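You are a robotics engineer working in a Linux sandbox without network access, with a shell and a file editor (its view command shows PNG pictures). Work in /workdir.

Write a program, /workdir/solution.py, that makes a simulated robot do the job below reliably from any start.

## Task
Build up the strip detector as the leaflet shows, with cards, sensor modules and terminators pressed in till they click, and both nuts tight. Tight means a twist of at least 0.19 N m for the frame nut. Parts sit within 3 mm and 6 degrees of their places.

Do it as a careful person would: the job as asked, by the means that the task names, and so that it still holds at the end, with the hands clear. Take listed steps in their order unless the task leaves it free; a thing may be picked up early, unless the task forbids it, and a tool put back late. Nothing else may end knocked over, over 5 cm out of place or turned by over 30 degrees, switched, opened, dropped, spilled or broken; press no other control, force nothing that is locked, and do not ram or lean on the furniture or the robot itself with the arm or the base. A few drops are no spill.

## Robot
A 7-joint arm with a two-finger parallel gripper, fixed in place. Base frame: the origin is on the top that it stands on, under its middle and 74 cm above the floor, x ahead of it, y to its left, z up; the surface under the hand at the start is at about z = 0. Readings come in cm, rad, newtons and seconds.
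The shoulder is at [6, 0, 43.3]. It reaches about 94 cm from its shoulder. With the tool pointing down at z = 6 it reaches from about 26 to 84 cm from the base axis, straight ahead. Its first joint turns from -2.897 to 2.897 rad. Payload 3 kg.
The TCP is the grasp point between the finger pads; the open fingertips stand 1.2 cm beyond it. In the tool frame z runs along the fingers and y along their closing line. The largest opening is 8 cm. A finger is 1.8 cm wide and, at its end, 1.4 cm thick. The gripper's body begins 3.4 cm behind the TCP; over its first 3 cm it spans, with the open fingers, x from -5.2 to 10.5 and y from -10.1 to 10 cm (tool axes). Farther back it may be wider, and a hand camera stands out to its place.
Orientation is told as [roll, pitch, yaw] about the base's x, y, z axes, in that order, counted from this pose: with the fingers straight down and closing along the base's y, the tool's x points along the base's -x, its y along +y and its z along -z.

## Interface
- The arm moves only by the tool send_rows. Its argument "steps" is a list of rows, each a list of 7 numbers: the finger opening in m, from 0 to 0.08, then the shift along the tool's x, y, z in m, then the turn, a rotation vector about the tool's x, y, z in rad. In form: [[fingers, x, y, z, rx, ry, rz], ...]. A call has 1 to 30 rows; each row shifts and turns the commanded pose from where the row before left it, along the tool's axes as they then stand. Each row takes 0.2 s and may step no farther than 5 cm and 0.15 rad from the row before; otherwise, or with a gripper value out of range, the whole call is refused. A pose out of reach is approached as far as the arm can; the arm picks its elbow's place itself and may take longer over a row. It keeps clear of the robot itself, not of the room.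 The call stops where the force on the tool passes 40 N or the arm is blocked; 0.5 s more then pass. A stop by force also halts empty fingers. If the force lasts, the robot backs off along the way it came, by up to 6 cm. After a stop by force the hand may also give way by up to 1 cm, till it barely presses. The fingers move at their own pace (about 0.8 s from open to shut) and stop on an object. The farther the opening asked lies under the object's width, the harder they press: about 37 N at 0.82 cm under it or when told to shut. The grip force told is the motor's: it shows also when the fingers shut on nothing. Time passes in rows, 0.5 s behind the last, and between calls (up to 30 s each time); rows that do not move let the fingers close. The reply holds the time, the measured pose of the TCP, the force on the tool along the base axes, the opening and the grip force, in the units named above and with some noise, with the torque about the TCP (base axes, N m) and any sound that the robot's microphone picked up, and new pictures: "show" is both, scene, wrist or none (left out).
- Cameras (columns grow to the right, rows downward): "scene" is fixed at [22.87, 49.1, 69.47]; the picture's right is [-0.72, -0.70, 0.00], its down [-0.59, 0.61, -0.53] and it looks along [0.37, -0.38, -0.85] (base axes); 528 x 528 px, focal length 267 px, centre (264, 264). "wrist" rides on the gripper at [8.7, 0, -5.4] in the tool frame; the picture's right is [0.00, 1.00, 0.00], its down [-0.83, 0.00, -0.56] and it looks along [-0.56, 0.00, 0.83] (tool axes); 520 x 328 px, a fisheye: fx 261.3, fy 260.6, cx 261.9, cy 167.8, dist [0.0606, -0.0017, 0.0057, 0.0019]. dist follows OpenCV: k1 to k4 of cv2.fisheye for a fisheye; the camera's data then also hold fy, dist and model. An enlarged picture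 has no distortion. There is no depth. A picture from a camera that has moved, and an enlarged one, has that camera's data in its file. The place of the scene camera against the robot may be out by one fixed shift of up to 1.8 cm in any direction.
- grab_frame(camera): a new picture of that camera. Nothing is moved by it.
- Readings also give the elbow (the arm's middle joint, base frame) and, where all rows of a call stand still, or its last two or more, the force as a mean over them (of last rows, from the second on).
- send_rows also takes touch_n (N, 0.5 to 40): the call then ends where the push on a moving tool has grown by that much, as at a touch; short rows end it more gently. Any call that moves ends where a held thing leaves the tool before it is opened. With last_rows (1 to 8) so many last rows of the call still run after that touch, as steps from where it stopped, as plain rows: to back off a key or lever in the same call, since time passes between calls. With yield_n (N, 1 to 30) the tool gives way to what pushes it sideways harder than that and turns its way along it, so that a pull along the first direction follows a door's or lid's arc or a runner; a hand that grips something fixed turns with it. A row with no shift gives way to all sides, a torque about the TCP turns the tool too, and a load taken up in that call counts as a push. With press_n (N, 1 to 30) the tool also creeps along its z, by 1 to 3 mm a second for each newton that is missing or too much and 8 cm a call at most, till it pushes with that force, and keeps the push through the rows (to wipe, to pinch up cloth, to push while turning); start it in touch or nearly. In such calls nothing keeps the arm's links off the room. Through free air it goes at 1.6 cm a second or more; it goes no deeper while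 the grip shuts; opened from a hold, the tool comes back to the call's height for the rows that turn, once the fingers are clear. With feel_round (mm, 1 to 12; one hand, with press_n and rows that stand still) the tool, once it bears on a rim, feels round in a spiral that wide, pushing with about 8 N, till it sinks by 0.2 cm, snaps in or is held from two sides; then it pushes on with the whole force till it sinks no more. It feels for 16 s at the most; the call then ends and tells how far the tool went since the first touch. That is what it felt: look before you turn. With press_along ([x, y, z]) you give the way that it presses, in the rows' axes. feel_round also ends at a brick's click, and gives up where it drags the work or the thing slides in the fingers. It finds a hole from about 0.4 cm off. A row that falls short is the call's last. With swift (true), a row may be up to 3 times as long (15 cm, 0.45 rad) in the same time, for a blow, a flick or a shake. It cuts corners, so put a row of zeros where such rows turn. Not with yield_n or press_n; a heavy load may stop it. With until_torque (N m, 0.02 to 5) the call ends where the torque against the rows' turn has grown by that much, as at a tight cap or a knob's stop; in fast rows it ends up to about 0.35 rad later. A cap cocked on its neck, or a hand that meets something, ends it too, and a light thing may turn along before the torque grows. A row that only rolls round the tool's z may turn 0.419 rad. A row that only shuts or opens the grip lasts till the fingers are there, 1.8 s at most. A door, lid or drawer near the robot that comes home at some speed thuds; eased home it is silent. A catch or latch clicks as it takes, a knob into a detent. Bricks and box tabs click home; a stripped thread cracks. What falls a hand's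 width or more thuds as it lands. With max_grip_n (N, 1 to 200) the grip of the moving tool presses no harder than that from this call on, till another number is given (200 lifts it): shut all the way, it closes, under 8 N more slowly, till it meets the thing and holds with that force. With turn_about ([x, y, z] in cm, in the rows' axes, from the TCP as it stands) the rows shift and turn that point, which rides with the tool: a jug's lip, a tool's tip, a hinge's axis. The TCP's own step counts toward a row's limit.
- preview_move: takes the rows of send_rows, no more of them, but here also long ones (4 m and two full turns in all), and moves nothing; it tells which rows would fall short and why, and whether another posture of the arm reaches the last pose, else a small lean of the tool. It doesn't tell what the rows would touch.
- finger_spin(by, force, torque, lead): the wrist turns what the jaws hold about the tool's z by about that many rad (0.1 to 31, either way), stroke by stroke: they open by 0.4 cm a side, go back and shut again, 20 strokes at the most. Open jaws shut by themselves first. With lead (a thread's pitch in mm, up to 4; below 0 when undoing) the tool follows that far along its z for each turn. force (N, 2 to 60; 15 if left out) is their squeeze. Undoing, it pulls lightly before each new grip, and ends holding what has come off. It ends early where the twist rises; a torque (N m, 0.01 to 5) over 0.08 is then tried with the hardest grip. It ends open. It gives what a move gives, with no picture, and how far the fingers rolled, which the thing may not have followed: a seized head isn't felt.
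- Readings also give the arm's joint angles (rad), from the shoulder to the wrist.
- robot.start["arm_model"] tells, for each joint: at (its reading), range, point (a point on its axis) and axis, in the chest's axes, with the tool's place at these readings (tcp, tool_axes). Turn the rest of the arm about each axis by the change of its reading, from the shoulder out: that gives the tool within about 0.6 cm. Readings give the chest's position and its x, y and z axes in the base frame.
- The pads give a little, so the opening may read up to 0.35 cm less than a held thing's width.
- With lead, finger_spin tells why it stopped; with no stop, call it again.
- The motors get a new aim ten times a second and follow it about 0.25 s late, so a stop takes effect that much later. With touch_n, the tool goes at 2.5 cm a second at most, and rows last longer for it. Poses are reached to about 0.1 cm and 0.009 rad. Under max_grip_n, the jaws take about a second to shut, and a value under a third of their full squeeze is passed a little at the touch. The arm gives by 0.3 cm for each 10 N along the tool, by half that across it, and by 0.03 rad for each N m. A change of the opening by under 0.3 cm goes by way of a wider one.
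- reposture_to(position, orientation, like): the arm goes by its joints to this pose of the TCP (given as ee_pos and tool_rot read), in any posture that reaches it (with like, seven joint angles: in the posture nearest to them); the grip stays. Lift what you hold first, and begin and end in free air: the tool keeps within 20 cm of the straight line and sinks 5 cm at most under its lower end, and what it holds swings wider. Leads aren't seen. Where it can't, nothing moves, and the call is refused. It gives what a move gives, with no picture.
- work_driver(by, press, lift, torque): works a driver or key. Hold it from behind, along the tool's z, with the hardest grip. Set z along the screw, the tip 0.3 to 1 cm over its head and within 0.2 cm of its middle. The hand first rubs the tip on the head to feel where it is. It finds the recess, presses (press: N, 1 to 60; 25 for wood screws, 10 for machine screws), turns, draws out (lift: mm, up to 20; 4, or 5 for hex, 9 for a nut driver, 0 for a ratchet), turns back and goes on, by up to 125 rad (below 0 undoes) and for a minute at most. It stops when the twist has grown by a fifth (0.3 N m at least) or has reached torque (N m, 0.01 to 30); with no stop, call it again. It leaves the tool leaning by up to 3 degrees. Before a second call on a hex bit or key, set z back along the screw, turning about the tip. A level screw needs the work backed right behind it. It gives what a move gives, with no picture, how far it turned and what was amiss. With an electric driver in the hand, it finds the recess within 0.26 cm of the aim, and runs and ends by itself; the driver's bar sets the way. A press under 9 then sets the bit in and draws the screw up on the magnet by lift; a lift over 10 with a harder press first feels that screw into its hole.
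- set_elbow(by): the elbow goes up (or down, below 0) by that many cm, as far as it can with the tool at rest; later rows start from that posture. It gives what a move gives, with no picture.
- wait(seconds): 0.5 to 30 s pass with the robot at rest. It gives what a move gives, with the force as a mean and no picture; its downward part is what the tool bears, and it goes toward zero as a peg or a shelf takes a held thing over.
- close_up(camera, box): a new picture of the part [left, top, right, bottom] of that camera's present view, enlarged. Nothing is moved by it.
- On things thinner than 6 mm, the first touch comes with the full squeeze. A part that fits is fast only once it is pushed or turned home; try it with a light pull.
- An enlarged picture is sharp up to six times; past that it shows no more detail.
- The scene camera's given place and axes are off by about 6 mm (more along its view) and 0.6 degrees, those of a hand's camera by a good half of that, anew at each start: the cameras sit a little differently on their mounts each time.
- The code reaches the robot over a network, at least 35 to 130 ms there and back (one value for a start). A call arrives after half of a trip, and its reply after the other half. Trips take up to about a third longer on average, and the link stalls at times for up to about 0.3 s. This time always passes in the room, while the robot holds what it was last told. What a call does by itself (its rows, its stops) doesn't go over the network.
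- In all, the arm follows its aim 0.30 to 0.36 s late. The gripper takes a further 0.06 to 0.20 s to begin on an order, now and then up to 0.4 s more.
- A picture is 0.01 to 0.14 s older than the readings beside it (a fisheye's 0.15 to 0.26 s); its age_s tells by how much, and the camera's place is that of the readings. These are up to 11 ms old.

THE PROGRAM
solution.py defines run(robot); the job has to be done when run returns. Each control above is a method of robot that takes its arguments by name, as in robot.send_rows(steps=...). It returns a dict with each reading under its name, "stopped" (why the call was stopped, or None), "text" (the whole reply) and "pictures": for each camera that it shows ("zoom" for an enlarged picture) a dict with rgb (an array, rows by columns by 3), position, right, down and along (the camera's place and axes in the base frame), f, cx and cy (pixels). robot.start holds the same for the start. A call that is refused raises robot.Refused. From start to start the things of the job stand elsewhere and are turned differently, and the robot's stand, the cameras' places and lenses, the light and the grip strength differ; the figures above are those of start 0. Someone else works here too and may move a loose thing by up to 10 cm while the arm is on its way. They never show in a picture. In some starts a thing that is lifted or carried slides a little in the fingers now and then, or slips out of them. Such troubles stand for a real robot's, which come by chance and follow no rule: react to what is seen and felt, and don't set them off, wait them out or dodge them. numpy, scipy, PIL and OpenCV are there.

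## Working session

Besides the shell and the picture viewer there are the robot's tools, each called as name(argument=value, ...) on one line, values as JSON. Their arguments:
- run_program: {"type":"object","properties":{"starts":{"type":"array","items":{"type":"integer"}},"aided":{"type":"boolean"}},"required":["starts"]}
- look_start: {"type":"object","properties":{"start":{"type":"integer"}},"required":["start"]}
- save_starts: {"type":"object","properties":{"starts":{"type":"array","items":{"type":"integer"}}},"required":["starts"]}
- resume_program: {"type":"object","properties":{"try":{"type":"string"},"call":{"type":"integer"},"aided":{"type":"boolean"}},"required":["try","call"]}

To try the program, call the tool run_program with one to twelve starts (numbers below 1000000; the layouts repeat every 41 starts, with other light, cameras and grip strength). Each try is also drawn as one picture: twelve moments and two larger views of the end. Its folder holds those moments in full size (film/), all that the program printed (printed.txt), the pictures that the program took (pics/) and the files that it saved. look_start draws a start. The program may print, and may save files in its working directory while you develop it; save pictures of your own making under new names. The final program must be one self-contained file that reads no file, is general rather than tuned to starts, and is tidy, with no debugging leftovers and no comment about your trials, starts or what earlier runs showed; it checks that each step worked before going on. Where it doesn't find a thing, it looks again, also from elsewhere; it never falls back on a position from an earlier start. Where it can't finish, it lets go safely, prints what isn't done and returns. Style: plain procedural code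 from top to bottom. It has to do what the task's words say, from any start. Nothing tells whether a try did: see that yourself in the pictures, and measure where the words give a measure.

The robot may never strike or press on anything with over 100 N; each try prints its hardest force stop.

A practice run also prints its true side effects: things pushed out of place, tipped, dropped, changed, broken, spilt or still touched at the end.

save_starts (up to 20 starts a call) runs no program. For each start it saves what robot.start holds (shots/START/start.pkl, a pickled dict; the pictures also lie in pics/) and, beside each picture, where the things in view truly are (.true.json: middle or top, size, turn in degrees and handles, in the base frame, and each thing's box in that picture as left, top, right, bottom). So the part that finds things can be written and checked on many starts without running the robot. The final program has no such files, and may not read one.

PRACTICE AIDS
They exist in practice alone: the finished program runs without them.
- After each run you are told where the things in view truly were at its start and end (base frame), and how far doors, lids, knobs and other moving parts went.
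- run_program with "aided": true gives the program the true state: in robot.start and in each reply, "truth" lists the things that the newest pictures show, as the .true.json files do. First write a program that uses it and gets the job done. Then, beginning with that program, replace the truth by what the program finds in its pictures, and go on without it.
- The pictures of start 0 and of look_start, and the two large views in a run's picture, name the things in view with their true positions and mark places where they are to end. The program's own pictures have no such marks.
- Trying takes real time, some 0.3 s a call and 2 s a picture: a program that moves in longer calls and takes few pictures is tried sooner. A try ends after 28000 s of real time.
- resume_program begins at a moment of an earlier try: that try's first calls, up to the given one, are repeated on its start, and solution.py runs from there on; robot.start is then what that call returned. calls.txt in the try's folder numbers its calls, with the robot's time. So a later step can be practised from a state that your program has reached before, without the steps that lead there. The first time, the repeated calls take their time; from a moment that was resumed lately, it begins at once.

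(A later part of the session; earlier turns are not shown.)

```bash
cd /workdir; cat src/a_head.py src/b_models.py
```

```text
"""Builds up the strip detector. Lengths are in cm and angles in degrees unless noted."""
import itertools
from contextlib import suppress

import cv2
import numpy as np
from scipy.ndimage import gaussian_filter, gaussian_filter1d, map_coordinates, maximum_filter, maximum_filter1d
from scipy.spatial.transform import Rotation

S = {}  # the robot, its last reply, and what has been seen and done so far


class Failed(Exception):
    """A step that could not be done."""


class Missed(Failed):
    """A step that is worth another try, beginning with a new look for the part."""


# ---------------------------------------------------------------- frames and shapes

def frame(position=(0, 0, 0), angles=(0, 0, 0)):
    """A pose as a 4 x 4 matrix, from a position and roll, pitch, yaw."""
    pose = np.eye(4)
    pose[:3, :3] = Rotation.from_euler('xyz', angles, degrees=True).as_matrix()
    pose[:3, 3] = position
    return pose


def angles_of(pose):
    return Rotation.from_matrix(pose[:3, :3]).as_euler('xyz', degrees=True)


def yaw_of(pose):
    return angles_of(pose)[2]


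def tilt_of(pose):
    """How far a pose's z axis leans toward x, counted all the way round."""
    return np.degrees(np.arctan2(pose[0, 2], pose[2, 2]))


def bearing(direction):
    return np.degrees(np.arctan2(direction[1], direction[0]))


def facing(angle, toward):
    """An angle or its opposite, whichever is nearer to a direction."""
    return angle + 180 * round((toward - angle) / 180)


def place(pose, points):
    return np.asarray(points, float) @ pose[:3, :3].T + pose[:3, 3]


def nudged(pose, change):
    return pose @ frame(change[:3], change[3:])


def raised(pose, z):
    return frame((*pose[:2, 3], z), angles_of(pose))


def block(u, v, length, width, low, high, corner=0.0):
    """The corners of a box; with equal sides and the largest corner radius, of a cylinder."""
    points = []
    for quarter, (a, b) in enumerate([(1, 1), (-1, 1), (-1, -1), (1, -1)]):
        for t in (quarter + np.linspace(0, 1, 7 if 2 * corner == width else 3 if corner else 1)) * np.pi / 2:
            points += [(u + a * (length / 2 - corner) + corner * np.cos(t),
                        v + b * (width / 2 - corner) + corner * np.sin(t), z) for z in {low, high}]
    return np.array(points)


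def drum(u, v, diameter, low, high):
    return block(u, v, diameter, diameter, low, high, diameter / 2)


def gap(pose, corners, other_pose, other_corners):
    """How far another solid keeps from the box round a solid at least; below 0 where it may reach into it."""
    other = place(np.linalg.inv(pose) @ other_pose, other_corners)
    return np.maximum(other.min(0) - corners.max(0), corners.min(0) - other.max(0)).max()


# ---------------------------------------------------------------- the things
# A thing's own frame has u along its length, v across it and z up from its foot. The hand's frame
# has its origin at the TCP, u pointing away from the camera, v along the closing line and z up.

BOARD = 1.2  # height of the boards that the parts wait on
SEATED = 0.17  # N m, the twist that tells a nut on the frame from one that still runs free
TWISTS = (0.3, 0.3, 0.27, 0.25, 0.25, 0.22, 0.22, 0.2, 0.2)  # N m, to ask of one turn after another: a weak grip slips early
NUT_DOWN = 7.8  # height of a tight nut's foot
LONG_BIAS = 0.06  # how much nearer to the camera a long part in the hand looks than it is
SLOTS = [1.6, 0.0, -1.6]
STUDS = [(-8.42, 0), (8.42, 0)]
PLUGS = [(-7.2, -6), (-2.8, -6), (1.6, -6)]
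WELL = (6.6, -6)
POCKETS = [(2.1 * k - 5.25, 0) for k in range(6)]
HEXAGON = np.array([(0.75 * np.sin(t), 0.75 * np.cos(t), z) for t in np.arange(6) * np.pi / 3 for z in (2.2, 2.5)])
ROLLING = [0], range(0, 181, 18), range(0, 360, 20)  # rolls, pitches and yaws
FLAT = (-10, 0, 10), range(-15, 16, 5), range(0, 180, 5)
HANDLE = np.r_[block(0, 0, 2.98, 0.78, 3.1, 4.3), block(0, 0, 2.8, 0.6, 3.0, 4.4)]

# outlines: convex shapes and the colour inside them    solids: what can hide its own outlines
# patch: colour, height, lengths and widths of its look from above    rest: where its foot lies on its board
# grip: height of the TCP, opening to come with    hold: its widths along u and v, and the height they are at
# way: height of its foot where it meets its place, where it has entered, and where the fingers let go
# forces (N): to feel for its place, to put it in
# blots: the colours that give it away however it lies, and their size in pixels    attitudes: how it may lie
HOUSING = {
    'outlines': [*[(block(u, v, 0.8, 0.8, 5.43, 5.43), 'any') for u in (-6.7, 6.7) for v in SLOTS],
                 (block(0, 0, 12.3, 5.0, 5.4, 5.4), 'any'), (block(0, 0, 20, 6.6, 5.4, 5.4, 0.3), 'any'),
                 (block(0, -5.65, 20, 4.7, 2.2, 2.2, 0.3), 'any'), (drum(*WELL, 1.68, 2.15, 2.15), 'dark'),
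                 *[(HEXAGON + [u, v, 0], 'any') for u, v in PLUGS]],
    'solids': [*[block(0, v, 20, 0.8, 0, 5.4) for v in (-2.9, 2.9)], block(0, -5.65, 20, 4.7, 0, 2.15), block(0, 3.9, 20, 1.2, 0, 4.8),
               *[block(u, 0, 3.85, 6.6, 0, 5.4) for u in (-8.075, 8.075)],
               *[drum(*at, 0.6, 5.4, 8.9) for at in STUDS], *[drum(*at, 0.8, 2.5, 3.6) for at in PLUGS]],
    'patch': ('green', 3.5, (18.5, 26), (9, 17)), 'patch at': -1.75}
COVERED_HOUSING = {**HOUSING, 'patch': ('green', 2.2, (17, 25), (3.5, 9.5)), 'patch at': -5.25}

PARTS = {
    **{colour + ' card': {
        'outlines': [(block(0, 0, 12.2, 0.2, 0.65, 3.0), colour), (HANDLE, colour)],
        'solids': [block(0, 0, 12.2, 0.2, 0.65, 3.0), HANDLE],
        'patch': (colour, 2.6, (10.5, 15), (0.5, 5.5)), 'rest': 0.3, 'grip': (4.6, 2.4), 'hold': (2.95, 0.72, 4.1),
        'way': (4.75, 4.25, 2.25), 'forces': (5, 8), 'blots': ([colour], 7),
        'attitudes': (range(0, 180, 15), range(-60, 61, 10), range(0, 360, 10))} for colour in ('red', 'blue', 'green')},
    'cold plate': {
        'outlines': [(block(0, 0, 19.4, 5.8, 0.8, 0.8, 0.3), 'any'),
                     *[(drum(*at, 0.8, 0.8, 0.8), 'any') for at in STUDS],
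                     *[(block(*at, 1.0, 2.6, 0.8, 0.8), 'any') for at in POCKETS]],
        'solids': [block(0, 0, 19.4, 5.8, 0, 0.8)],
        'patch': ('light', 0.8, (17.5, 22), (5, 7.5)), 'rest': 1.9, 'grip': (1.08, 7.2), 'hold': (19.4, 5.78, 0.48),
        'way': (8.9, 5.85, 5.52), 'forces': (14, 6), 'blots': (['light', 'dark'], 3), 'attitudes': FLAT},
    'sensor module': {
        'outlines': [(block(0, 0, 1.85, 3.0, 1.64, 1.64), 'blue'), (block(0, 0, 1.96, 3.97, 0.51, 1.6), 'any'),
                     *[(block(0, v, 1.7, 0.25, 1.62, 1.62), 'amber') for v in (-1.75, 1.75)],
                     (block(0, 0, 0.85, 2.4, 0.03, 0.5), 'dark')],
        'solids': [block(0, 0, 1.96, 3.97, 0.51, 1.6)],
        'patch': ('blue', 1.6, (2.4, 3.7), (1.3, 2.4)), 'rest': 0.75, 'grip': (1.85, 5.2), 'hold': (1.92, 3.9, 1.15),
        'way': (6.22, 6.0, 5.75), 'forces': (10, 16), 'blots': (['dark', 'light', 'blue'], 2.5),
        'attitudes': (range(-60, 91, 30), range(0, 360, 20), range(0, 180, 15))},
    'window frame': {
        'outlines': [(block(0, 0, 19.4, 5.8, 0, 1.6, 0.3), 'amber'), (block(0, 0, 13.2, 4.4, 1.6, 1.6), 'any'),
                     *[(drum(*at, 0.7, 1.6, 1.6), 'any') for at in STUDS]],
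        'solids': [block(0, 0, 19.4, 5.8, 0, 1.6)],
        'patch': ('amber', 1.0, (17.5, 23), (5, 8.5)), 'rest': 1.2, 'grip': (1.5, 7.2), 'hold': (19.4, 5.76, 0.9),
        'way': (8.9, 6.55, 6.2), 'forces': (14, 8), 'blots': (['amber'], 10), 'attitudes': FLAT},
    'nut': {
        'outlines': [(drum(0, 0, 2.43, 0.65, 1.62), 'red'), (drum(0, 0, 0.66, 1.61, 1.61), 'any'),
                     (drum(0, 0, 1.4, 0, 0), 'any'), (drum(0, 0, 0.66, 0, 0), 'any')],
        'solids': [drum(0, 0, 1.7, 0, 1.6)],
        'patch': ('red', 1.2, (2.1, 4), (2.0, 3.3)), 'rest': 1.2, 'grip': (1.7, 3.8), 'hold': (2.4, 2.4, 1.2),
        'way': (8.9, 8.5, 8.25), 'forces': (7, 5), 'blots': (['red'], 4), 'attitudes': ROLLING},
    'drying capsule': {
        'outlines': [(drum(0, 0, 1.59, 3.25, 4.0), 'any'), (drum(0, 0, 1.6, 0.15, 3.25), 'amber')],
        'solids': [drum(0, 0, 1.3, 3.25, 4.0)],
        'patch': ('light', 3.8, (1.3, 2.8), (1.2, 2.2)), 'rest': 0.3, 'grip': (3.8, 3.2), 'hold': (1.48, 1.48, 2.4),
        'way': (2.2, 1.8, 0.6), 'forces': (5, 6), 'blots': (['amber', 'light'], 3), 'attitudes': ROLLING},
    'terminator': {
        'outlines': [(np.r_[drum(0, 0, 1.31, 1.27, 2.59), drum(0, 0, 0.95, 2.7, 2.7)], 'yellow'),
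                     (drum(0, 0, 1.5, 0.04, 1.18), 'any')],
        'solids': [drum(0, 0, 1.2, 1.2, 2.45)],
        'patch': ('yellow', 2.0, (1.0, 3.3), (0.9, 2.0)), 'rest': 1.2, 'grip': (2.5, 3.0), 'hold': (1.2, 1.2, 1.9),
        'way': (3.6, 3.15, 2.55), 'forces': (8, 12), 'blots': (['yellow'], 2.5), 'attitudes': ROLLING}}
ROUND = ('nut', 'drying capsule', 'terminator')
LONG = ('cold plate', 'window frame')
LATCHING = ('sensor module', 'terminator')
HAND_BODY = [block(0, 0, 6.4, 20.2, 3.4, 12), block(-2.65, 0, 15.7, 9, 4.5, 12)]


def finger_shapes(opening):
    return [shape for side in (-1, 1) for shape in (
        block(0, side * (opening / 2 + 0.72), 2.0, 1.56, -1.15, 1.0),
        block(0, side * (opening / 2 + 1.3), 2.2, 2.7, 0.6, 2.2),
        block(0, side * (opening / 2 + 2.2), 2.6, 4.4, 2.0, 4.0))]


def finger_model(opening):
    """The light and the dark stripe on the side of each fingertip that faces the camera."""
    return {'solids': [], 'outlines': [(block(-0.9, side * (opening / 2 + out), 0, width, -0.88, 0.65), shade)
                                       for side in (-1, 1) for out, width, shade in ((1.15, 0.48, 'light'), (0.46, 0.9, 'dark'))]}


def corners_of(model):
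    return np.vstack([corners for corners, _ in model['outlines']])


def middle_of(model):
    return (corners_of(model).min(0) + corners_of(model).max(0)) / 2


def length_of(model):
    return np.ptp(corners_of(model), axis=0).max()


def bulk(name, pose):
    """A part as solids that hide what lies behind it."""
    return [(pose, corners) for corners, _ in PARTS[name]['outlines'][:2]] + [(pose, PARTS[name]['solids'][0])]
```

```bash
cd /workdir; cat src/c_vision.py src/d_motion.py
```

```text
# ---------------------------------------------------------------- measuring in pictures

SPAN = 20  # cells of a shrunk picture over which outlines are shifted


def camera_of(pic):
    """The camera's pose for a picture, corrected for how the camera sits on its mount."""
    pose = np.eye(4)
    left, _, right = np.linalg.svd(np.array([pic['right'], pic['down'], pic['along']]).T)
    pose[:3, :3], pose[:3, 3] = left @ right, pic['position']
    return nudged(pose, S['mount'])


def project(pic, points, camera=None):
    """Pixels (array indices) of points of the base frame."""
    c = place(np.linalg.inv(camera_of(pic) if camera is None else camera), points)
    if 'dist' in pic:
        radius = np.hypot(c[..., 0], c[..., 1]) + 1e-9
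        angle = np.arctan2(radius, c[..., 2])
        scale = angle * np.polyval([*pic['dist'][::-1], 1], angle ** 2) / radius
    else:
        scale = 1 / np.maximum(c[..., 2], 0.5)
    return c[..., :2] * scale[..., None] * [pic['f'], pic.get('fy', pic['f'])] + [pic['cx'] - 0.5, pic['cy'] - 0.5]


def tint(rgb, name):
    """How much each pixel has of a colour, about 0 for grey and 1 for the parts of that colour."""
    r, g, b = np.moveaxis(rgb.astype(np.float32), -1, 0)
    if name in ('light', 'dark'):
        return np.log(r + g + b + 30) * (1 if name == 'light' else -1)
    excess = {'red': lambda: 2.5 * (r - np.maximum(g, b) - np.maximum(g - b, 0)),
              'green': lambda: 4.0 * (g - np.maximum(r, b)),
              'blue': lambda: 4.0 * (b - np.maximum(r, g)),
              'yellow': lambda: 3.0 * (g - b - np.abs(r - g)),
              'amber': lambda: 2.5 * (r - b)}[name]()
    return excess / (r + g + b + 30)


def hidden(points, eye, solids):
    """Which points are covered, seen from the eye, by the boxes round the solids (pose, corners)."""
    covered = np.zeros(len(points), bool)
    for pose, corners in solids:
        back = np.linalg.inv(pose)
        start = place(back, eye)
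        ray = place(back, points) - start + 1e-9
        a, b = (corners.min(0) - start) / ray, (corners.max(0) - start) / ray
        enter, leave = np.minimum(a, b).max(1), np.maximum(a, b).min(1)
        covered |= (enter < leave) & (leave > 0) & (enter < 1 - 0.15 / np.linalg.norm(ray, axis=1))
    return covered


def contour(pic, model, pose, solids):
    """Points on a model's visible outlines, with their pixels, outward normals and colours."""
    eye = camera_of(pic)[:3, 3]
    solids = [*pic['fingers'], *solids, *[(pose, corners) for corners in model['solids']]]
    points, normals, colours = [], [], []
    for corners, colour in model['outlines']:
        pixels = project(pic, place(pose, corners))
        hull = cv2.convexHull(pixels.astype(np.float32), returnPoints=False)[:, 0]
        sides = pixels[np.roll(hull, -1)] - pixels[hull]
        lengths = np.linalg.norm(sides, axis=1) + 1e-9
        ends = np.cumsum(np.sqrt(lengths))
        count = int(np.clip(1.8 * np.sqrt(lengths.sum()), 12, 100))
        along = (np.arange(count) + 0.5) * ends[-1] / count
        k = np.searchsorted(ends, along)
        share = ((ends[k] - along) / np.sqrt(lengths[k]))[:, None]
        points.append(share * corners[hull[k]] + (1 - share) * corners[np.roll(hull, -1)[k]])
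        normals.append(sides[k][:, ::-1] * [1, -1] / lengths[k, None])
        colours += [colour] * count
    points, normals, colours = np.vstack(points), np.vstack(normals), np.array(colours)
    pixels = project(pic, place(pose, points))
    keep = np.all((pixels > 4) & (pixels < np.array(pic['rgb'].shape[1::-1]) - 5), axis=1)
    keep &= ~hidden(place(pose, points), eye, solids)
    return points[keep], pixels[keep], normals[keep], colours[keep]


def edge_strength(pic, pixels, normals, colours, span):
    """For each point, how sharply the picture changes at each pixel along its normal."""
    steps, across = np.arange(-span, span + 1), np.arange(-2, 3)
    tangents = normals[:, ::-1] * [1, -1]
    at = (pixels[:, None, None] + steps[:, None, None] * normals[:, None, None]
          + across[:, None] * tangents[:, None, None]).reshape(len(pixels), -1, 2).astype(np.float32)
    rgb = cv2.remap(pic['rgb'].astype(np.float32), at, None, cv2.INTER_LINEAR, borderMode=cv2.BORDER_REPLICATE)
    rgb = rgb.reshape(len(pixels), len(steps), len(across), 3).mean(2)
    slope = gaussian_filter1d(rgb, 1.0, axis=1, order=1, mode='nearest')
    level = gaussian_filter1d(rgb.mean(2), 2.0, axis=1, mode='nearest') + 15
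    strength = np.linalg.norm(slope, axis=2) / level
    for colour in set(colours) - {'any'}:
        rows = colours == colour
        if colour in ('light', 'dark'):
            strength[rows] *= slope[rows].sum(2) * (-1 if colour == 'light' else 1) > 0
        else:
            strength[rows] = np.maximum(0, -gaussian_filter1d(tint(rgb[rows], colour), 1.0, axis=1, order=1))
    return strength


def leverage(pic, points, normals, pose, of_mount=False):
    """How many pixels each point moves along its normal for a unit change of the pose (or mount)."""
    camera, world = camera_of(pic), place(pose, points)
    moved = [project(pic, world, nudged(camera, d)) if of_mount else project(pic, place(nudged(pose, d), points), camera)
             for d in np.eye(6) * 0.01]
    return ((np.array(moved) - project(pic, world, camera)) * normals).sum(2).T / 0.01


def pixel_size(pic, points):
    return np.linalg.norm(points - pic['position'], axis=1) / pic['f']


def search(pic, model, pose, reach, solids):
    """The pose within reach (u, v, z, roll, pitch, yaw) whose outlines lie best on edges."""
    points, pixels, normals, colours = contour(pic, model, pose, solids)
    if len(points) < 10:
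        return pose
    lever = leverage(pic, points, normals, pose)
    sweep = np.percentile(np.abs(lever), 90, axis=0) * reach
    counts = np.clip(np.ceil(sweep / 2), 0, 12).astype(int)
    grid = np.stack(np.meshgrid(*[np.linspace(-r, r, 2 * n + 1) for r, n in zip(reach, counts)]), -1).reshape(-1, 6)
    span = int(min((np.abs(lever) @ reach).max(), 200)) + 4
    strength = edge_strength(pic, pixels, normals, colours, span)
    slack = max(1.0, 0.5 * (sweep / np.maximum(counts, 1)).max())
    score = maximum_filter1d(strength / (strength + 0.05), 2 * int(slack) + 1, axis=1)
    score = gaussian_filter1d(score, slack, axis=1)
    score -= score.mean(1, keepdims=True)
    offsets = np.clip(np.rint(grid @ lever.T).astype(int) + span, 0, 2 * span)
    total = score[np.arange(len(points)), offsets].mean(1)
    total -= 0.01 * ((grid / np.maximum(reach, 1e-6)) ** 2).sum(1)
    return nudged(pose, grid[total.argmax()])


def match(pic, model, pose, solids, window):
    """Outline points, their normals, and the pixel offsets to the edges near them (nan for none)."""
    points, pixels, normals, colours = contour(pic, model, pose, solids)
    if not len(points):
        return points, normals, np.zeros(0)
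    width = np.maximum(1.5, window / pixel_size(pic, place(pose, points)))[:, None]
    span = int(2 * width.max()) + 4
    strength = edge_strength(pic, pixels, normals, colours, span)
    before, here, after = strength[:, :-2], strength[:, 1:-1], strength[:, 2:]
    steps = np.arange(1 - span, span)
    merit = np.sqrt(here) * np.exp(-0.5 * (steps / width) ** 2)
    merit *= (here >= before) & (here > after) & (here > 0.018) & (np.abs(steps) <= 2 * width)
    at = np.arange(len(points)), merit.argmax(1)
    offsets = steps[at[1]] + 0.5 * (after[at] - before[at]) / np.maximum(2 * here[at] - before[at] - after[at], 1e-9)
    return points, normals, np.where(merit[at] > 0, offsets, np.nan)


def solve(lever, offsets, spread, drift, noise):
    """Robust least squares for a change that undoes the offsets, given the spread of each unknown."""
    change = np.zeros(len(spread))
    for _ in range(6):
        weight = min(1, 25 / max(len(offsets), 1)) / (noise ** 2 + (offsets - lever @ change) ** 2)
        prior = 1 / np.maximum(spread, 1e-5) ** 2
        change = np.linalg.solve((lever.T * weight) @ lever + np.diag(prior), (lever.T * weight) @ offsets - prior * drift)
    return change


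def refine(pics, model, pose, solids, expected, spread, windows=(0.1, 0.06, 0.04, 0.04)):
    """Draws a model onto the edges near it. Gives its pose and the share of its outlines that were seen there."""
    for window in windows:
        rows = []
        for pic in pics:
            points, normals, offsets = match(pic, model, pose, solids, window)
            size = pixel_size(pic, place(pose, points))
            rows.append(np.c_[leverage(pic, points, normals, pose), offsets, np.full(len(size), 0.001 * pic['f'])] * size[:, None])
        lever, offsets, noise = np.split(np.vstack(rows), [6, 7], axis=1)
        offsets, noise = offsets[:, 0], np.maximum(noise[:, 0], max(0.02, window / 5))
        found, drift = np.isfinite(offsets), np.linalg.inv(expected) @ pose
        if found.sum() < 10:
            return expected, 0.0
        pose = nudged(pose, solve(lever[found], offsets[found], spread, np.r_[drift[:3, 3], angles_of(drift)], noise[found]))
    return pose, np.mean(np.abs(offsets) < 4 * noise)


def fit(pic, model, pose, reach, solids=(), spread=None):
    """Fits a model to a picture, within reach of a pose. Gives the pose found and how well it fits."""
    reach = np.array(reach, float)
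    spread = reach if spread is None else np.array(spread, float)
    return refine([pic], model, search(pic, model, pose, reach, solids), solids, pose, spread)


def edge_maps(pic, colours, scale):
    """For each colour and each of 12 outward directions, how near the places of a shrunk picture are to an edge."""
    rgb = cv2.resize(pic['rgb'], None, fx=2 * scale, fy=2 * scale, interpolation=cv2.INTER_AREA)
    maps = {}
    for colour in colours:
        layers = np.log(rgb + np.float32(15)) if colour == 'any' else tint(rgb, colour)[..., None]
        slope = gaussian_filter(layers, (1, 1, 0), (0, 1, 0)) + 1j * gaussian_filter(layers, (1, 1, 0), (1, 0, 0))
        for k in range(12):
            turned = -slope * np.exp(-1j * k * np.pi / 6)
            strength = ((np.abs(turned.real) if colour == 'any' else turned.real) - np.abs(turned.imag)).max(2).clip(0)
            near = gaussian_filter(maximum_filter(strength / (strength + 0.04), 3), 1.2)
            maps[colour, k] = np.pad((near - gaussian_filter(near, 10))[::2, ::2].astype(np.float32), SPAN)
    return maps


def find_any_way_up(pics, model, point, reach, solids):
    """The pose of a part that lies any way up near a point, from pictures of several sides, and how well it fits."""
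    middle, cell, above = middle_of(model), 0.14 + 0.025 * length_of(model), point + [0, 0, 60]
    steps = np.arange(-reach, reach + cell, cell)
    grid = point + np.stack(np.meshgrid(steps, steps, steps), -1).reshape(-1, 3)
    free = ~hidden(grid, above, solids) & (grid[:, 2] > 0)
    views = []
    for pic in pics:
        scale = pixel_size(pic, point[None])[0] / cell
        shifts = np.rint((project(pic, grid) - project(pic, point)) * scale).astype(int).clip(-SPAN, SPAN) + SPAN
        views.append((pic, scale, edge_maps(pic, {colour for _, colour in model['outlines']}, scale), shifts @ [1, 2 * SPAN + 1]))
    guesses = []
    for angles in itertools.product(*model['attitudes']):
        pose, total = frame(point, angles) @ frame(-middle), np.zeros(len(grid))
        for pic, scale, maps, shifts in views:
            _, pixels, normals, colours = contour(pic, model, pose, ())
            ways = np.rint(np.arctan2(normals[:, 1], normals[:, 0]) * 6 / np.pi).astype(int) % 12
            score = sum((maps[colour, way][y:y + 2 * SPAN + 1, x:x + 2 * SPAN + 1]
                         for (x, y), colour, way in zip((pixels * scale).astype(int), colours, ways)), np.zeros((2 * SPAN + 1,) * 2))
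            total += free * score.ravel()[shifts] / (len(pixels) + 15)
        guesses.append((total.max(), frame(grid[total.argmax()] - point) @ pose))
    tried, fits = [], []
    for _, pose in sorted(guesses, key=lambda guess: -guess[0]):
        if len(tried) < 20 and all(up @ pose[:3, 2] < 0.97 for up in tried):
            tried.append(pose[:3, 2])
            pose, quality = refine(pics, model, pose, solids, pose, np.array([1, 1, 1, 20, 20, 20]),
                                   (cell, cell, 0.7 * cell, 0.15, 0.1, 0.06, 0.04, 0.04))
            shown = sum(len(contour(pic, model, pose, solids)[0]) for pic in pics)
            quality *= shown > 30 and not hidden(place(pose, [middle]), above, solids)[0]
            fits.append(((quality - 0.6) * (shown + 1), pose, quality))
    return max(fits, key=lambda found: found[0])[1:]


def calibrate(views, housing):
    """Finds how the camera sits, from views (picture, model, fitted pose) of the fingers and the housing."""
    edges = []
    for pic, model, pose in views:
        points, normals, offsets = match(pic, model, pose, (), 0.04)
        found = np.isfinite(offsets)
        pixels = project(pic, place(pose, points)) + offsets[:, None] * normals
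        edges.append((pic, model is HOUSING, points[found], normals[found], pixels[found]))
    for noise in (0.1, 0.02, 0.02, 0.02):
        levers, offsets = [], []
        for pic, of_housing, points, normals, pixels in edges:
            pose = housing if of_housing else pic['hand']
            size = pixel_size(pic, place(pose, points)) * (1 if of_housing else 2)
            levers.append(size[:, None] * np.c_[leverage(pic, points, normals, pose) * of_housing,
                                                leverage(pic, points, normals, pose, of_mount=True)])
            offsets.append(size * ((pixels - project(pic, place(pose, points))) * normals).sum(1))
        change = solve(np.vstack(levers), np.concatenate(offsets), np.array([5, 5, 0, 0, 0, 20, 2, 2, 2, 0.5, 0.5, 0.5]),
                       np.r_[np.zeros(6), S['mount']], noise)
        housing, S['mount'] = nudged(housing, change[:6]), S['mount'] + change[6:]
    return housing


def patches(pic, patch, foot):
    """Where a picture shows patches of a thing's colour and size: x, y, angle of the long side, clearness."""
    colour, height, lengths, widths = patch
    cell, corner = 0.2, np.array([8.0, -35.0])
    grid = np.stack(np.meshgrid(np.arange(450), np.arange(520)), -1) * cell + corner
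    pixels = project(pic, np.dstack([grid, np.full(grid.shape[:2], foot + height)])).astype(np.float32)
    level = cv2.GaussianBlur(tint(cv2.remap(pic['rgb'], pixels, None, cv2.INTER_LINEAR), colour), (0, 0), 0.7)
    groups = []
    for limit in np.arange(5.0, 6.7, 0.05) if colour == 'light' else np.linspace(-0.2, 1.0, 33) ** 3 + np.linspace(-0.06, 0.3, 33):
        for border in cv2.findContours((level > limit).astype(np.uint8), cv2.RETR_LIST, cv2.CHAIN_APPROX_NONE)[0]:
            if len(border) * cell < 1.2 * lengths[0]:
                continue
            centre, (a, b), angle = cv2.minAreaRect(border)
            length, width = (max(a, b) + 1) * cell, (min(a, b) + 1) * cell
            filled = cv2.contourArea(border, oriented=True) < -0.2 * a * b
            if filled and lengths[0] < length < lengths[1] and widths[0] < width < widths[1]:
                spot = np.r_[np.array(centre) * cell + corner, angle + 90 * (b > a)]
                near = [group for group in groups if np.hypot(*(group[0] - spot)[:2]) < 0.5 + 0.05 * length]
                if near:
                    near[0].append(spot)
                else:
                    groups.append([spot])
    return [np.r_[group[len(group) // 2], len(group)] for group in groups if len(group) > 1]


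def blots(pics, colour, size):
    """Points over the table at which the pictures agree on a blot of a colour, each with its clearness."""
    grid = np.stack(np.meshgrid(np.arange(15, 90, 0.4), np.arange(-25, 60, 0.4), np.arange(0.5, 9.5, 0.7)), -1)
    total, count = 0, 0
    for pic in pics:
        level = tint(pic['rgb'], colour)
        level = gaussian_filter(level, size) - gaussian_filter(level, 2 * size)
        level = map_coordinates(np.log(level.clip(0.02)), project(pic, grid).T[::-1], order=1, cval=np.nan).T
        total, count = total + np.nan_to_num(level), count + np.isfinite(level)
    clearness = np.exp((total + np.log(0.05)) / (count + 1))
    peaks = (clearness == maximum_filter(clearness, (7, 7, 9))) & (clearness > 0.055)
    return np.c_[grid[peaks], clearness[peaks]]


# ---------------------------------------------------------------- moving

TOOL = np.diag([-1.0, 1.0, -1.0, 1.0])  # the tool's axes in the hand's frame
HIGH = 40.0  # height of the TCP at which the hand clears the leaflet


def hand():
    return frame(S['reply']['ee_pos'], np.degrees(S['reply']['tool_rot']))


def reading():
    """The hand's x, y, z, roll, pitch and yaw, with the yaw counted as far as the wrist is wound."""
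    now = np.r_[S['reply']['ee_pos'], np.degrees(S['reply']['tool_rot'])]
    wound = np.degrees(np.dot(S['reply']['joint angles'], [1, 0, 1, 0, -1, 0, -1]))
    now[5] += 360 * round((wound - now[5]) / 360)
    return now


def take_reply(reply):
    """Keeps a reply and its sounds. A latch snaps as it takes and pops as it lets go."""
    sounds = reply['text'].partition('heard:')[2].partition('\n')[0]
    S.update(reply=reply, heard=S['heard'] + sounds, popped=S['popped'] or 'pop' in sounds)


def clicked():
    return 'snap' in S['heard'] or 'click' in S['heard']


def drive(goal, step=4.0, turn=8.0, hold=0, sway=0.0, **options):
    """Moves in a straight line to x, y, z, roll, pitch, yaw. Tells whether nothing stopped the hand.

    Rows count from the commanded pose, so that is kept track of; slow, free moves correct it."""
    way = goal - S['aim']
    count = int(np.ceil(max(np.linalg.norm(way[:3]) / step, np.linalg.norm(way[3:]) / turn, 0.5)))
    path = np.linspace(S['aim'], goal, count + 1)
    path[:-1] += sway * np.sin(np.arange(count)[:, None] * [0.7, 0.5, 0, 0, 0, 0.37]) * [1, 1, 0, 0, 0, 3]
    tools = [frame(at[:3], at[3:]) @ TOOL for at in path]
    changes = [np.linalg.inv(a) @ b for a, b in zip(tools, tools[1:])] + [np.eye(4)] * hold
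    rows = np.array([[S['fingers'] / 100, *c[:3, 3] / 100, *Rotation.from_matrix(c[:3, :3]).as_rotvec()] for c in changes])
    for first in range(0, len(rows), 30):
        take_reply(S['robot'].send_rows(steps=rows[first:first + 30].round(8).tolist(), **options))
        if S['reply']['stopped']:
            break
    stopped, error = S['reply']['stopped'] or '', reading() - goal
    if stopped and 'touch_n' in options and not sway:
        S['aim'] = goal + way * np.clip(error[:3] @ way[:3] / (way[:3] @ way[:3] + 1e-9), -1, 0)
    elif stopped or 'out of reach' in S['reply']['text'] or np.any(np.abs(error) > [1, 1, 1, 2, 2, 2]):
        S['aim'] = reading()
    else:
        S['aim'] = goal + error * (0.35 if step <= 1 and not options else 0)
    if S['held'] and S['reply']['opening'] < S['width'] - 0.45:
        name, S['held'] = S['held'], None
        raise Missed(f'the {name} slipped out of the fingers')
    if 'left the tool' in stopped:
        return drive(goal, step, turn, hold, sway, **options)
    return not stopped


def move(pose, **options):
    goal = np.r_[pose[:3, 3], angles_of(pose)]
    goal[5] += 360 * round((S['aim'][5] - goal[5]) / 360)
    return drive(goal, **options)


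def lift_to(z, **options):
    """Moves straight up or down."""
    return drive(np.r_[S['aim'][:2], z, S['aim'][3:]], **options)


def clear_height(point):
    """The height of the TCP at which a held part clears the work. Near its base the arm cannot go as high."""
    return np.interp(np.hypot(*point[:2]), [31, 40], [12, 15])


def easy_attitude(point):
    """The hand's pose at a point, facing outward and leaning as suits the arm's reach there."""
    return frame(point, (0, np.interp(np.hypot(*point[:2]), [26, 36, 76, 87], [20, 0, 0, -15]), bearing(point)))


def rise():
    if S['aim'][2] < clear_height(S['aim']) - 0.5 and not lift_to(clear_height(S['aim'])):
        raise Failed('the hand was blocked on its way up')


def straighten_arm():
    """Goes up into free air, and there takes the posture with the elbow up and the wrist untwisted."""
    rise()
    outward = np.arctan2(S['aim'][1], S['aim'][0])
    position, yaw = [50 * np.cos(outward), 50 * np.sin(outward), 32], np.radians(S['aim'][5])
    drive(np.r_[position, 0, 0, S['aim'][5]])
    take_reply(S['robot'].reposture_to(position=position, orientation=[0, 0, yaw], like=[outward, 0, 0, 2.5, 0, 0.7, outward - yaw]))
    S['aim'] = reading()


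def travel(pose):
    """Goes to a pose by way of a height that clears the work, and comes to rest there."""
    goal = np.r_[pose[:2, 3], max(pose[2, 3], clear_height(pose[:, 3])), angles_of(pose)]
    goal[5] = (goal[5] + 90) % 360 - 90
    low = pose[2, 3] < goal[2]
    for prepare in (rise, straighten_arm):
        prepare()
        if drive(goal, hold=0 if low else 2) and low:
            move(pose, step=2.0, hold=2)
        if np.linalg.norm(hand()[:3, 3] - pose[:3, 3]) < 1.5:
            return
    raise Failed('the arm could not get to a place')


def set_fingers(opening):
    S['fingers'] = opening
    drive(S['aim'])
```

```bash
cd /workdir; cat src/e_look.py
```

```text
# ---------------------------------------------------------------- looking

STATIONS = [frame((x, y, HIGH), (0, 15, yaw)) for x, y, yaw in [
    (55, 31, 120), (40, 9, 110), (62, 38, 135), (50, 0, 90), (45, 35, 45), (66, 14, 90)]]
GROUND = [(np.eye(4), block(50, 20, 300, 300, -1, BOARD))]


def picture(points=None, margin=1.0):
    """A picture from the wrist camera; with points, one enlarged to show them with a margin."""
    if points is None:
        pic = S['robot'].grab_frame(camera='wrist')['pictures']['wrist']
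    else:
        camera = nudged(hand() @ S['eye'], S['mount'])
        pixels, size = project(S['lens'], points, camera), np.array(S['lens']['rgb'].shape[1::-1])
        low, high = np.clip([pixels.min(0), pixels.max(0)], 0, size)
        extra = margin * S['lens']['f'] / np.linalg.norm(points.mean(0) - camera[:3, 3])
        half = int(np.clip((high - low).max() / 2 + extra, 43, size[1] / 2))
        middle = np.clip((low + high) / 2, half, size - half).astype(int)
        pic = S['robot'].close_up(camera='wrist', box=np.r_[middle - half, middle + half].tolist())['pictures']['zoom']
    return {**pic, 'hand': hand(), 'fingers': [(hand(), shape) for shape in finger_shapes(S['reply']['opening'])]}


def in_the_way(housing, but=None):
    """The held part and the parts built into the housing, as solids."""
    poses = [(name, housing @ pose) for name, pose in S['built'] if pose is not but]
    if S['held']:
        poses.append((S['held'], hand() @ S['grip']))
    return [solid for name, pose in poses for solid in bulk(name, pose)]


def known_things():
    """The housing and all parts whose places are known, as solids."""
    loose = [solid for name in PARTS for pose in S['seen'][name] for solid in bulk(name, pose)]
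    return [(S['housing'], corners) for corners in HOUSING['solids']] + in_the_way(S['housing']) + loose


def housing_model():
    """The housing as it looks now. Under the cold plate only its ledge shows green, and the plate's outline counts too."""
    plate = dict(S['built']).get('cold plate')
    if plate is None:
        return HOUSING
    return {**COVERED_HOUSING, 'outlines': [*HOUSING['outlines'], (place(plate, PARTS['cold plate']['outlines'][0][0]), 'any')]}


def viewpoint(point, yaw, lean, distance, forward):
    """The hand's pose that has a point at a distance from the camera, some degrees toward the fingers."""
    ray = distance * np.array([np.sin(np.radians(forward)), 0, -np.cos(np.radians(forward))])
    return frame(point, (0, lean, yaw)) @ frame(-S['eye'][:3, 3] - ray)


def confirm_housing(spot):
    """The housing's pose, if a closer look shows it at a spot, either way round."""
    model = housing_model()
    seeds = [frame((*spot[:2], 0), (0, 0, spot[2] + turn)) @ frame((0, -model['patch at'], 0)) for turn in (0, 180)]
    pic = picture(np.vstack([place(seed, corners_of(model)) for seed in seeds]), 3)
    fits = []
    for seed in seeds:
        rough, _ = fit(pic, model, seed, [2.5, 2.5, 0, 0, 0, 7], in_the_way(seed))
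        fits.append(fit(pic, model, rough, [0.4, 0.4, 0, 0, 0, 1], in_the_way(rough), [1, 1, 1, 1, 1, 2]))
    pose, quality = max(fits, key=lambda found: found[1])
    return frame((*pose[:2, 3], 0), (0, 0, yaw_of(pose))) if quality > 0.6 else None


def confirm_part(name, spot):
    """A loose part's pose, if a closer look shows it at a spot."""
    part = PARTS[name]
    yaw = bearing(spot[:2] - (hand() @ S['eye'])[:2, 3]) if name in ROUND else spot[2] + 90 * (name == 'sensor module')
    seed = frame((*spot[:2], part['rest']), (0, 0, yaw))
    if any(built == name and np.hypot(*(S['housing'] @ pose - seed)[:2, 3]) < 4 for built, pose in S['built']):
        return None
    turn = 0 if name in ROUND else 6
    pic = picture(place(seed, corners_of(part)), 2)
    pose, quality = fit(pic, part, seed, [1, 1, 0, 0, 0, turn], GROUND, [1, 1, 0.05, 3 * ('card' in name), 0, turn])
    return pose if quality > 0.6 else None


def survey(wanted):
    """Looks over the table from one place after another till the wanted things (name: number) are found.

    A thing counts when two places show its colour at the same spot, which the leaflet's pictures
    don't, and when its outlines fit there."""
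    earlier = {name: [] for name in wanted}
    S['seen'].update({name: [] for name in wanted})
    for station in STATIONS:
        missing = [name for name in wanted if len(S['seen'][name]) < wanted[name]]
        if not missing:
            return
        travel(station)
        pic = picture()
        for name in missing:
            model, seen = PARTS.get(name, housing_model()), S['seen'][name]
            spots = patches(pic, model['patch'], model.get('rest', 0))
            near = 1.2 + 0.06 * model['patch'][2][0]
            support = [max([other[3] + spot[3] for other in earlier[name] if np.hypot(*(other - spot)[:2]) < near],
                           default=0) for spot in spots]
            for k in np.argsort(support)[::-1][:wanted[name] + 3]:
                new = all(np.hypot(*(pose[:2, 3] - spots[k][:2])) > 1.5 for pose in seen)
                if support[k] and new and len(seen) < wanted[name]:
                    pose = confirm_part(name, spots[k]) if name in PARTS else confirm_housing(spots[k])
                    seen += [] if pose is None else [pose]
            earlier[name] += spots


def find_housing():
    survey({'housing': 1})
    if not S['seen']['housing']:
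        raise Failed('the housing was not found')
    S['housing'] = S['seen']['housing'][0]


def locate(name, point):
    """Looks from three sides for a part that lies any way up near a point. Gives its pose and how well it fits."""
    reach, pics = 1.5 + 0.35 * length_of(PARTS[name]), []
    rise()
    S['fingers'] = 8.0
    for turn in (-30, 40, 110):
        with suppress(Failed):
            travel(easy_attitude(point) @ viewpoint((0, 0, 0), turn, 0, 26, 28))
        pics.append(picture(point[None], reach + length_of(PARTS[name]) / 2))
    return find_any_way_up(pics, PARTS[name], point, reach, known_things())


def find_stray(name):
    """The pose of a part that has fallen or been moved. Its last place and blots of its colours tell where to look."""
    pics = []
    rise()
    S['fingers'] = 8.0
    for station in STATIONS:
        travel(station)
        pics.append(picture())
    colours, size = PARTS[name]['blots']
    spots = np.vstack([blots(pics, colour, size) for colour in colours])
    covers = [(pose, np.array([corners.min(0) - 0.5, corners.max(0) + 0.5])) for pose, corners in known_things()]
    u, v, _ = place(np.linalg.inv(S['housing']), spots[:, :3]).T
    spots = spots[(v < 9 + 0.18 * np.abs(u)) & (np.hypot(*spots.T[:2]) > 22) & ~hidden(spots[:, :3], place(S['housing'], (0, 0, 200)), covers)]
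    last = S['last place'].get(name)
    if last is not None:
        spots[:, 3] /= 1 + np.linalg.norm(spots[:, :3] - last, axis=1) / 30
        spots = np.vstack([spots, [*last, 0.1]])
    tried, best = [], (None, 0.7)
    for point in spots[np.argsort(-spots[:, 3]), :3]:
        if best[1] < 0.83 and len(tried) < 8 and all(np.linalg.norm(point - other) > 2 for other in tried):
            tried.append(point)
            best = max(best, locate(name, point), key=lambda found: found[1])
    if best[0] is None:
        survey({name: S['needed'][name]})
        raise Missed(f'the {name} was not found')
    return best[0]


def view_of_fingers():
    """Finds roughly how the camera sits from a view of the fingertips, and gives that view."""
    set_fingers(4.0)
    for station in STATIONS:
        travel(station)
        model = finger_model(S['reply']['opening'])
        pic = {**picture(place(hand(), corners_of(model))), 'fingers': []}
        pose, quality = fit(pic, model, hand(), [1.2, 1.2, 1.2, 0, 0, 0], spread=[2, 2, 2, 0.5, 0.5, 0.5])
        if quality > 0.55:
            calibrate([(pic, model, pose)], np.eye(4))
            return pic, model, fit(pic, model, hand(), [0] * 6, spread=[2, 2, 2, 0.5, 0.5, 0.5])[0]
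    raise Failed('the fingers could not be made out in the pictures')


def views_of_housing():
    """Views of the empty housing from four sides, all with the housing in one place."""
    for _ in range(3):
        views = []
        for turn, lean, distance, forward in [(90, 20, 22, 20), (150, 0, 19, 22), (80, -10, 17, 34), (-10, 0, 17, 22)]:
            travel(viewpoint(place(S['housing'], (0, 0, 5.4)), yaw_of(S['housing']) + turn, lean, distance, forward))
            pic = picture(place(S['housing'], corners_of(HOUSING)))
            pose, quality = fit(pic, HOUSING, S['housing'], [0.7, 0.7, 0, 0, 0, 1.5], spread=[1, 1, 1, 1, 1, 2])
            if quality < 0.7:
                break
            views.append((pic, HOUSING, pose))
        else:
            return views
        find_housing()
    raise Failed('the housing could not be measured')


def slots_by_colour(views):
    """Which slot is marked with each card's colour."""
    slots = {}
    for colour in ('red', 'blue', 'green'):
        levels = [[tint(cv2.getRectSubPix(pic['rgb'], (5, 5), tuple(project(pic, place(pose, (u, v, 5.43))))), colour).mean()
                   for v in SLOTS] for pic, _, pose in views for u in (-6.7, 6.7)]
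        slots[colour] = SLOTS[np.median(levels, axis=0).argmax()]
    if len(set(slots.values())) < 3:
        raise Failed('the colour marks of the slots could not be read')
    return slots


def measure_housing(needed):
    """Measures anew where the housing stands, and the cold plate on it. Tells whether they were seen."""
    pic = picture(place(S['housing'], corners_of(HOUSING)))
    pose, quality = fit(pic, housing_model(), S['housing'], [0.7, 0.7, 0, 0, 0, 2.5], in_the_way(S['housing']), [1, 1, 0, 0, 0, 3])
    if quality < needed:
        return False
    S['housing'] = pose
    if S['held'] == 'sensor module':
        plate = dict(S['built'])['cold plate']
        pose, quality = fit(pic, PARTS['cold plate'], pose @ plate, [0.2, 0.2, 0, 0, 0, 1], in_the_way(pose, plate), [1, 1, 0, 0, 0, 2])
        plate[:] = np.linalg.inv(S['housing']) @ pose
    return quality >= needed - 0.08


def measure_loose(name, pose, needed):
    """A loose part's pose from close by, whether it stands in its holder, on a board or on the table."""
    part, turn = PARTS[name], 0 if name in ROUND else 3
    pic = picture(place(pose, corners_of(part)))
    fits = []
    for foot in {part['rest'], BOARD, 0}:
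        step = abs(foot - pose[2, 3])
        found, quality = fit(pic, part, raised(pose, foot), [0.8 + step / 2, 0.8 + step / 2, 0, 0, 0, turn], GROUND,
                             [1, 1, 0.015, 3 * ('card' in name), 0, turn])
        fits.append((found, quality - 0.06 * (step > 0.3)))
    pose, quality = max(fits, key=lambda found: found[1])
    if quality < needed:
        raise Missed(f'the {name} was no longer in its place')
    return pose


def held_by_ends():
    return abs(S['grip'][1, 0]) > 0.7


def measure_held():
    """Measures how the part sits in the fingers; it may have slid or tipped since it was gripped."""
    name = S['held']
    if name in ROUND or name == 'sensor module':
        reach, spread = np.array([[0.2, 0.1, 0.7, 0, 0, 0], [0.04, 0.3, 0.5, 0.3, 0.7, name not in ROUND]])
    else:
        reach, spread = np.array([[0.2, 0.1, 0.7, 0, 5, 0], [0.5, 0.3, 0.5, 0.5, 5, 1]])
    order = [1, 0, 2, 4, 3, 5] if held_by_ends() else range(6)
    seed = hand() @ S['first grip']
    pose, quality = fit(picture(place(seed, corners_of(PARTS[name]))), PARTS[name], seed, reach[order], (), spread[order])
    if quality > 0.5:
        S['grip'] = np.linalg.inv(hand()) @ pose
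```

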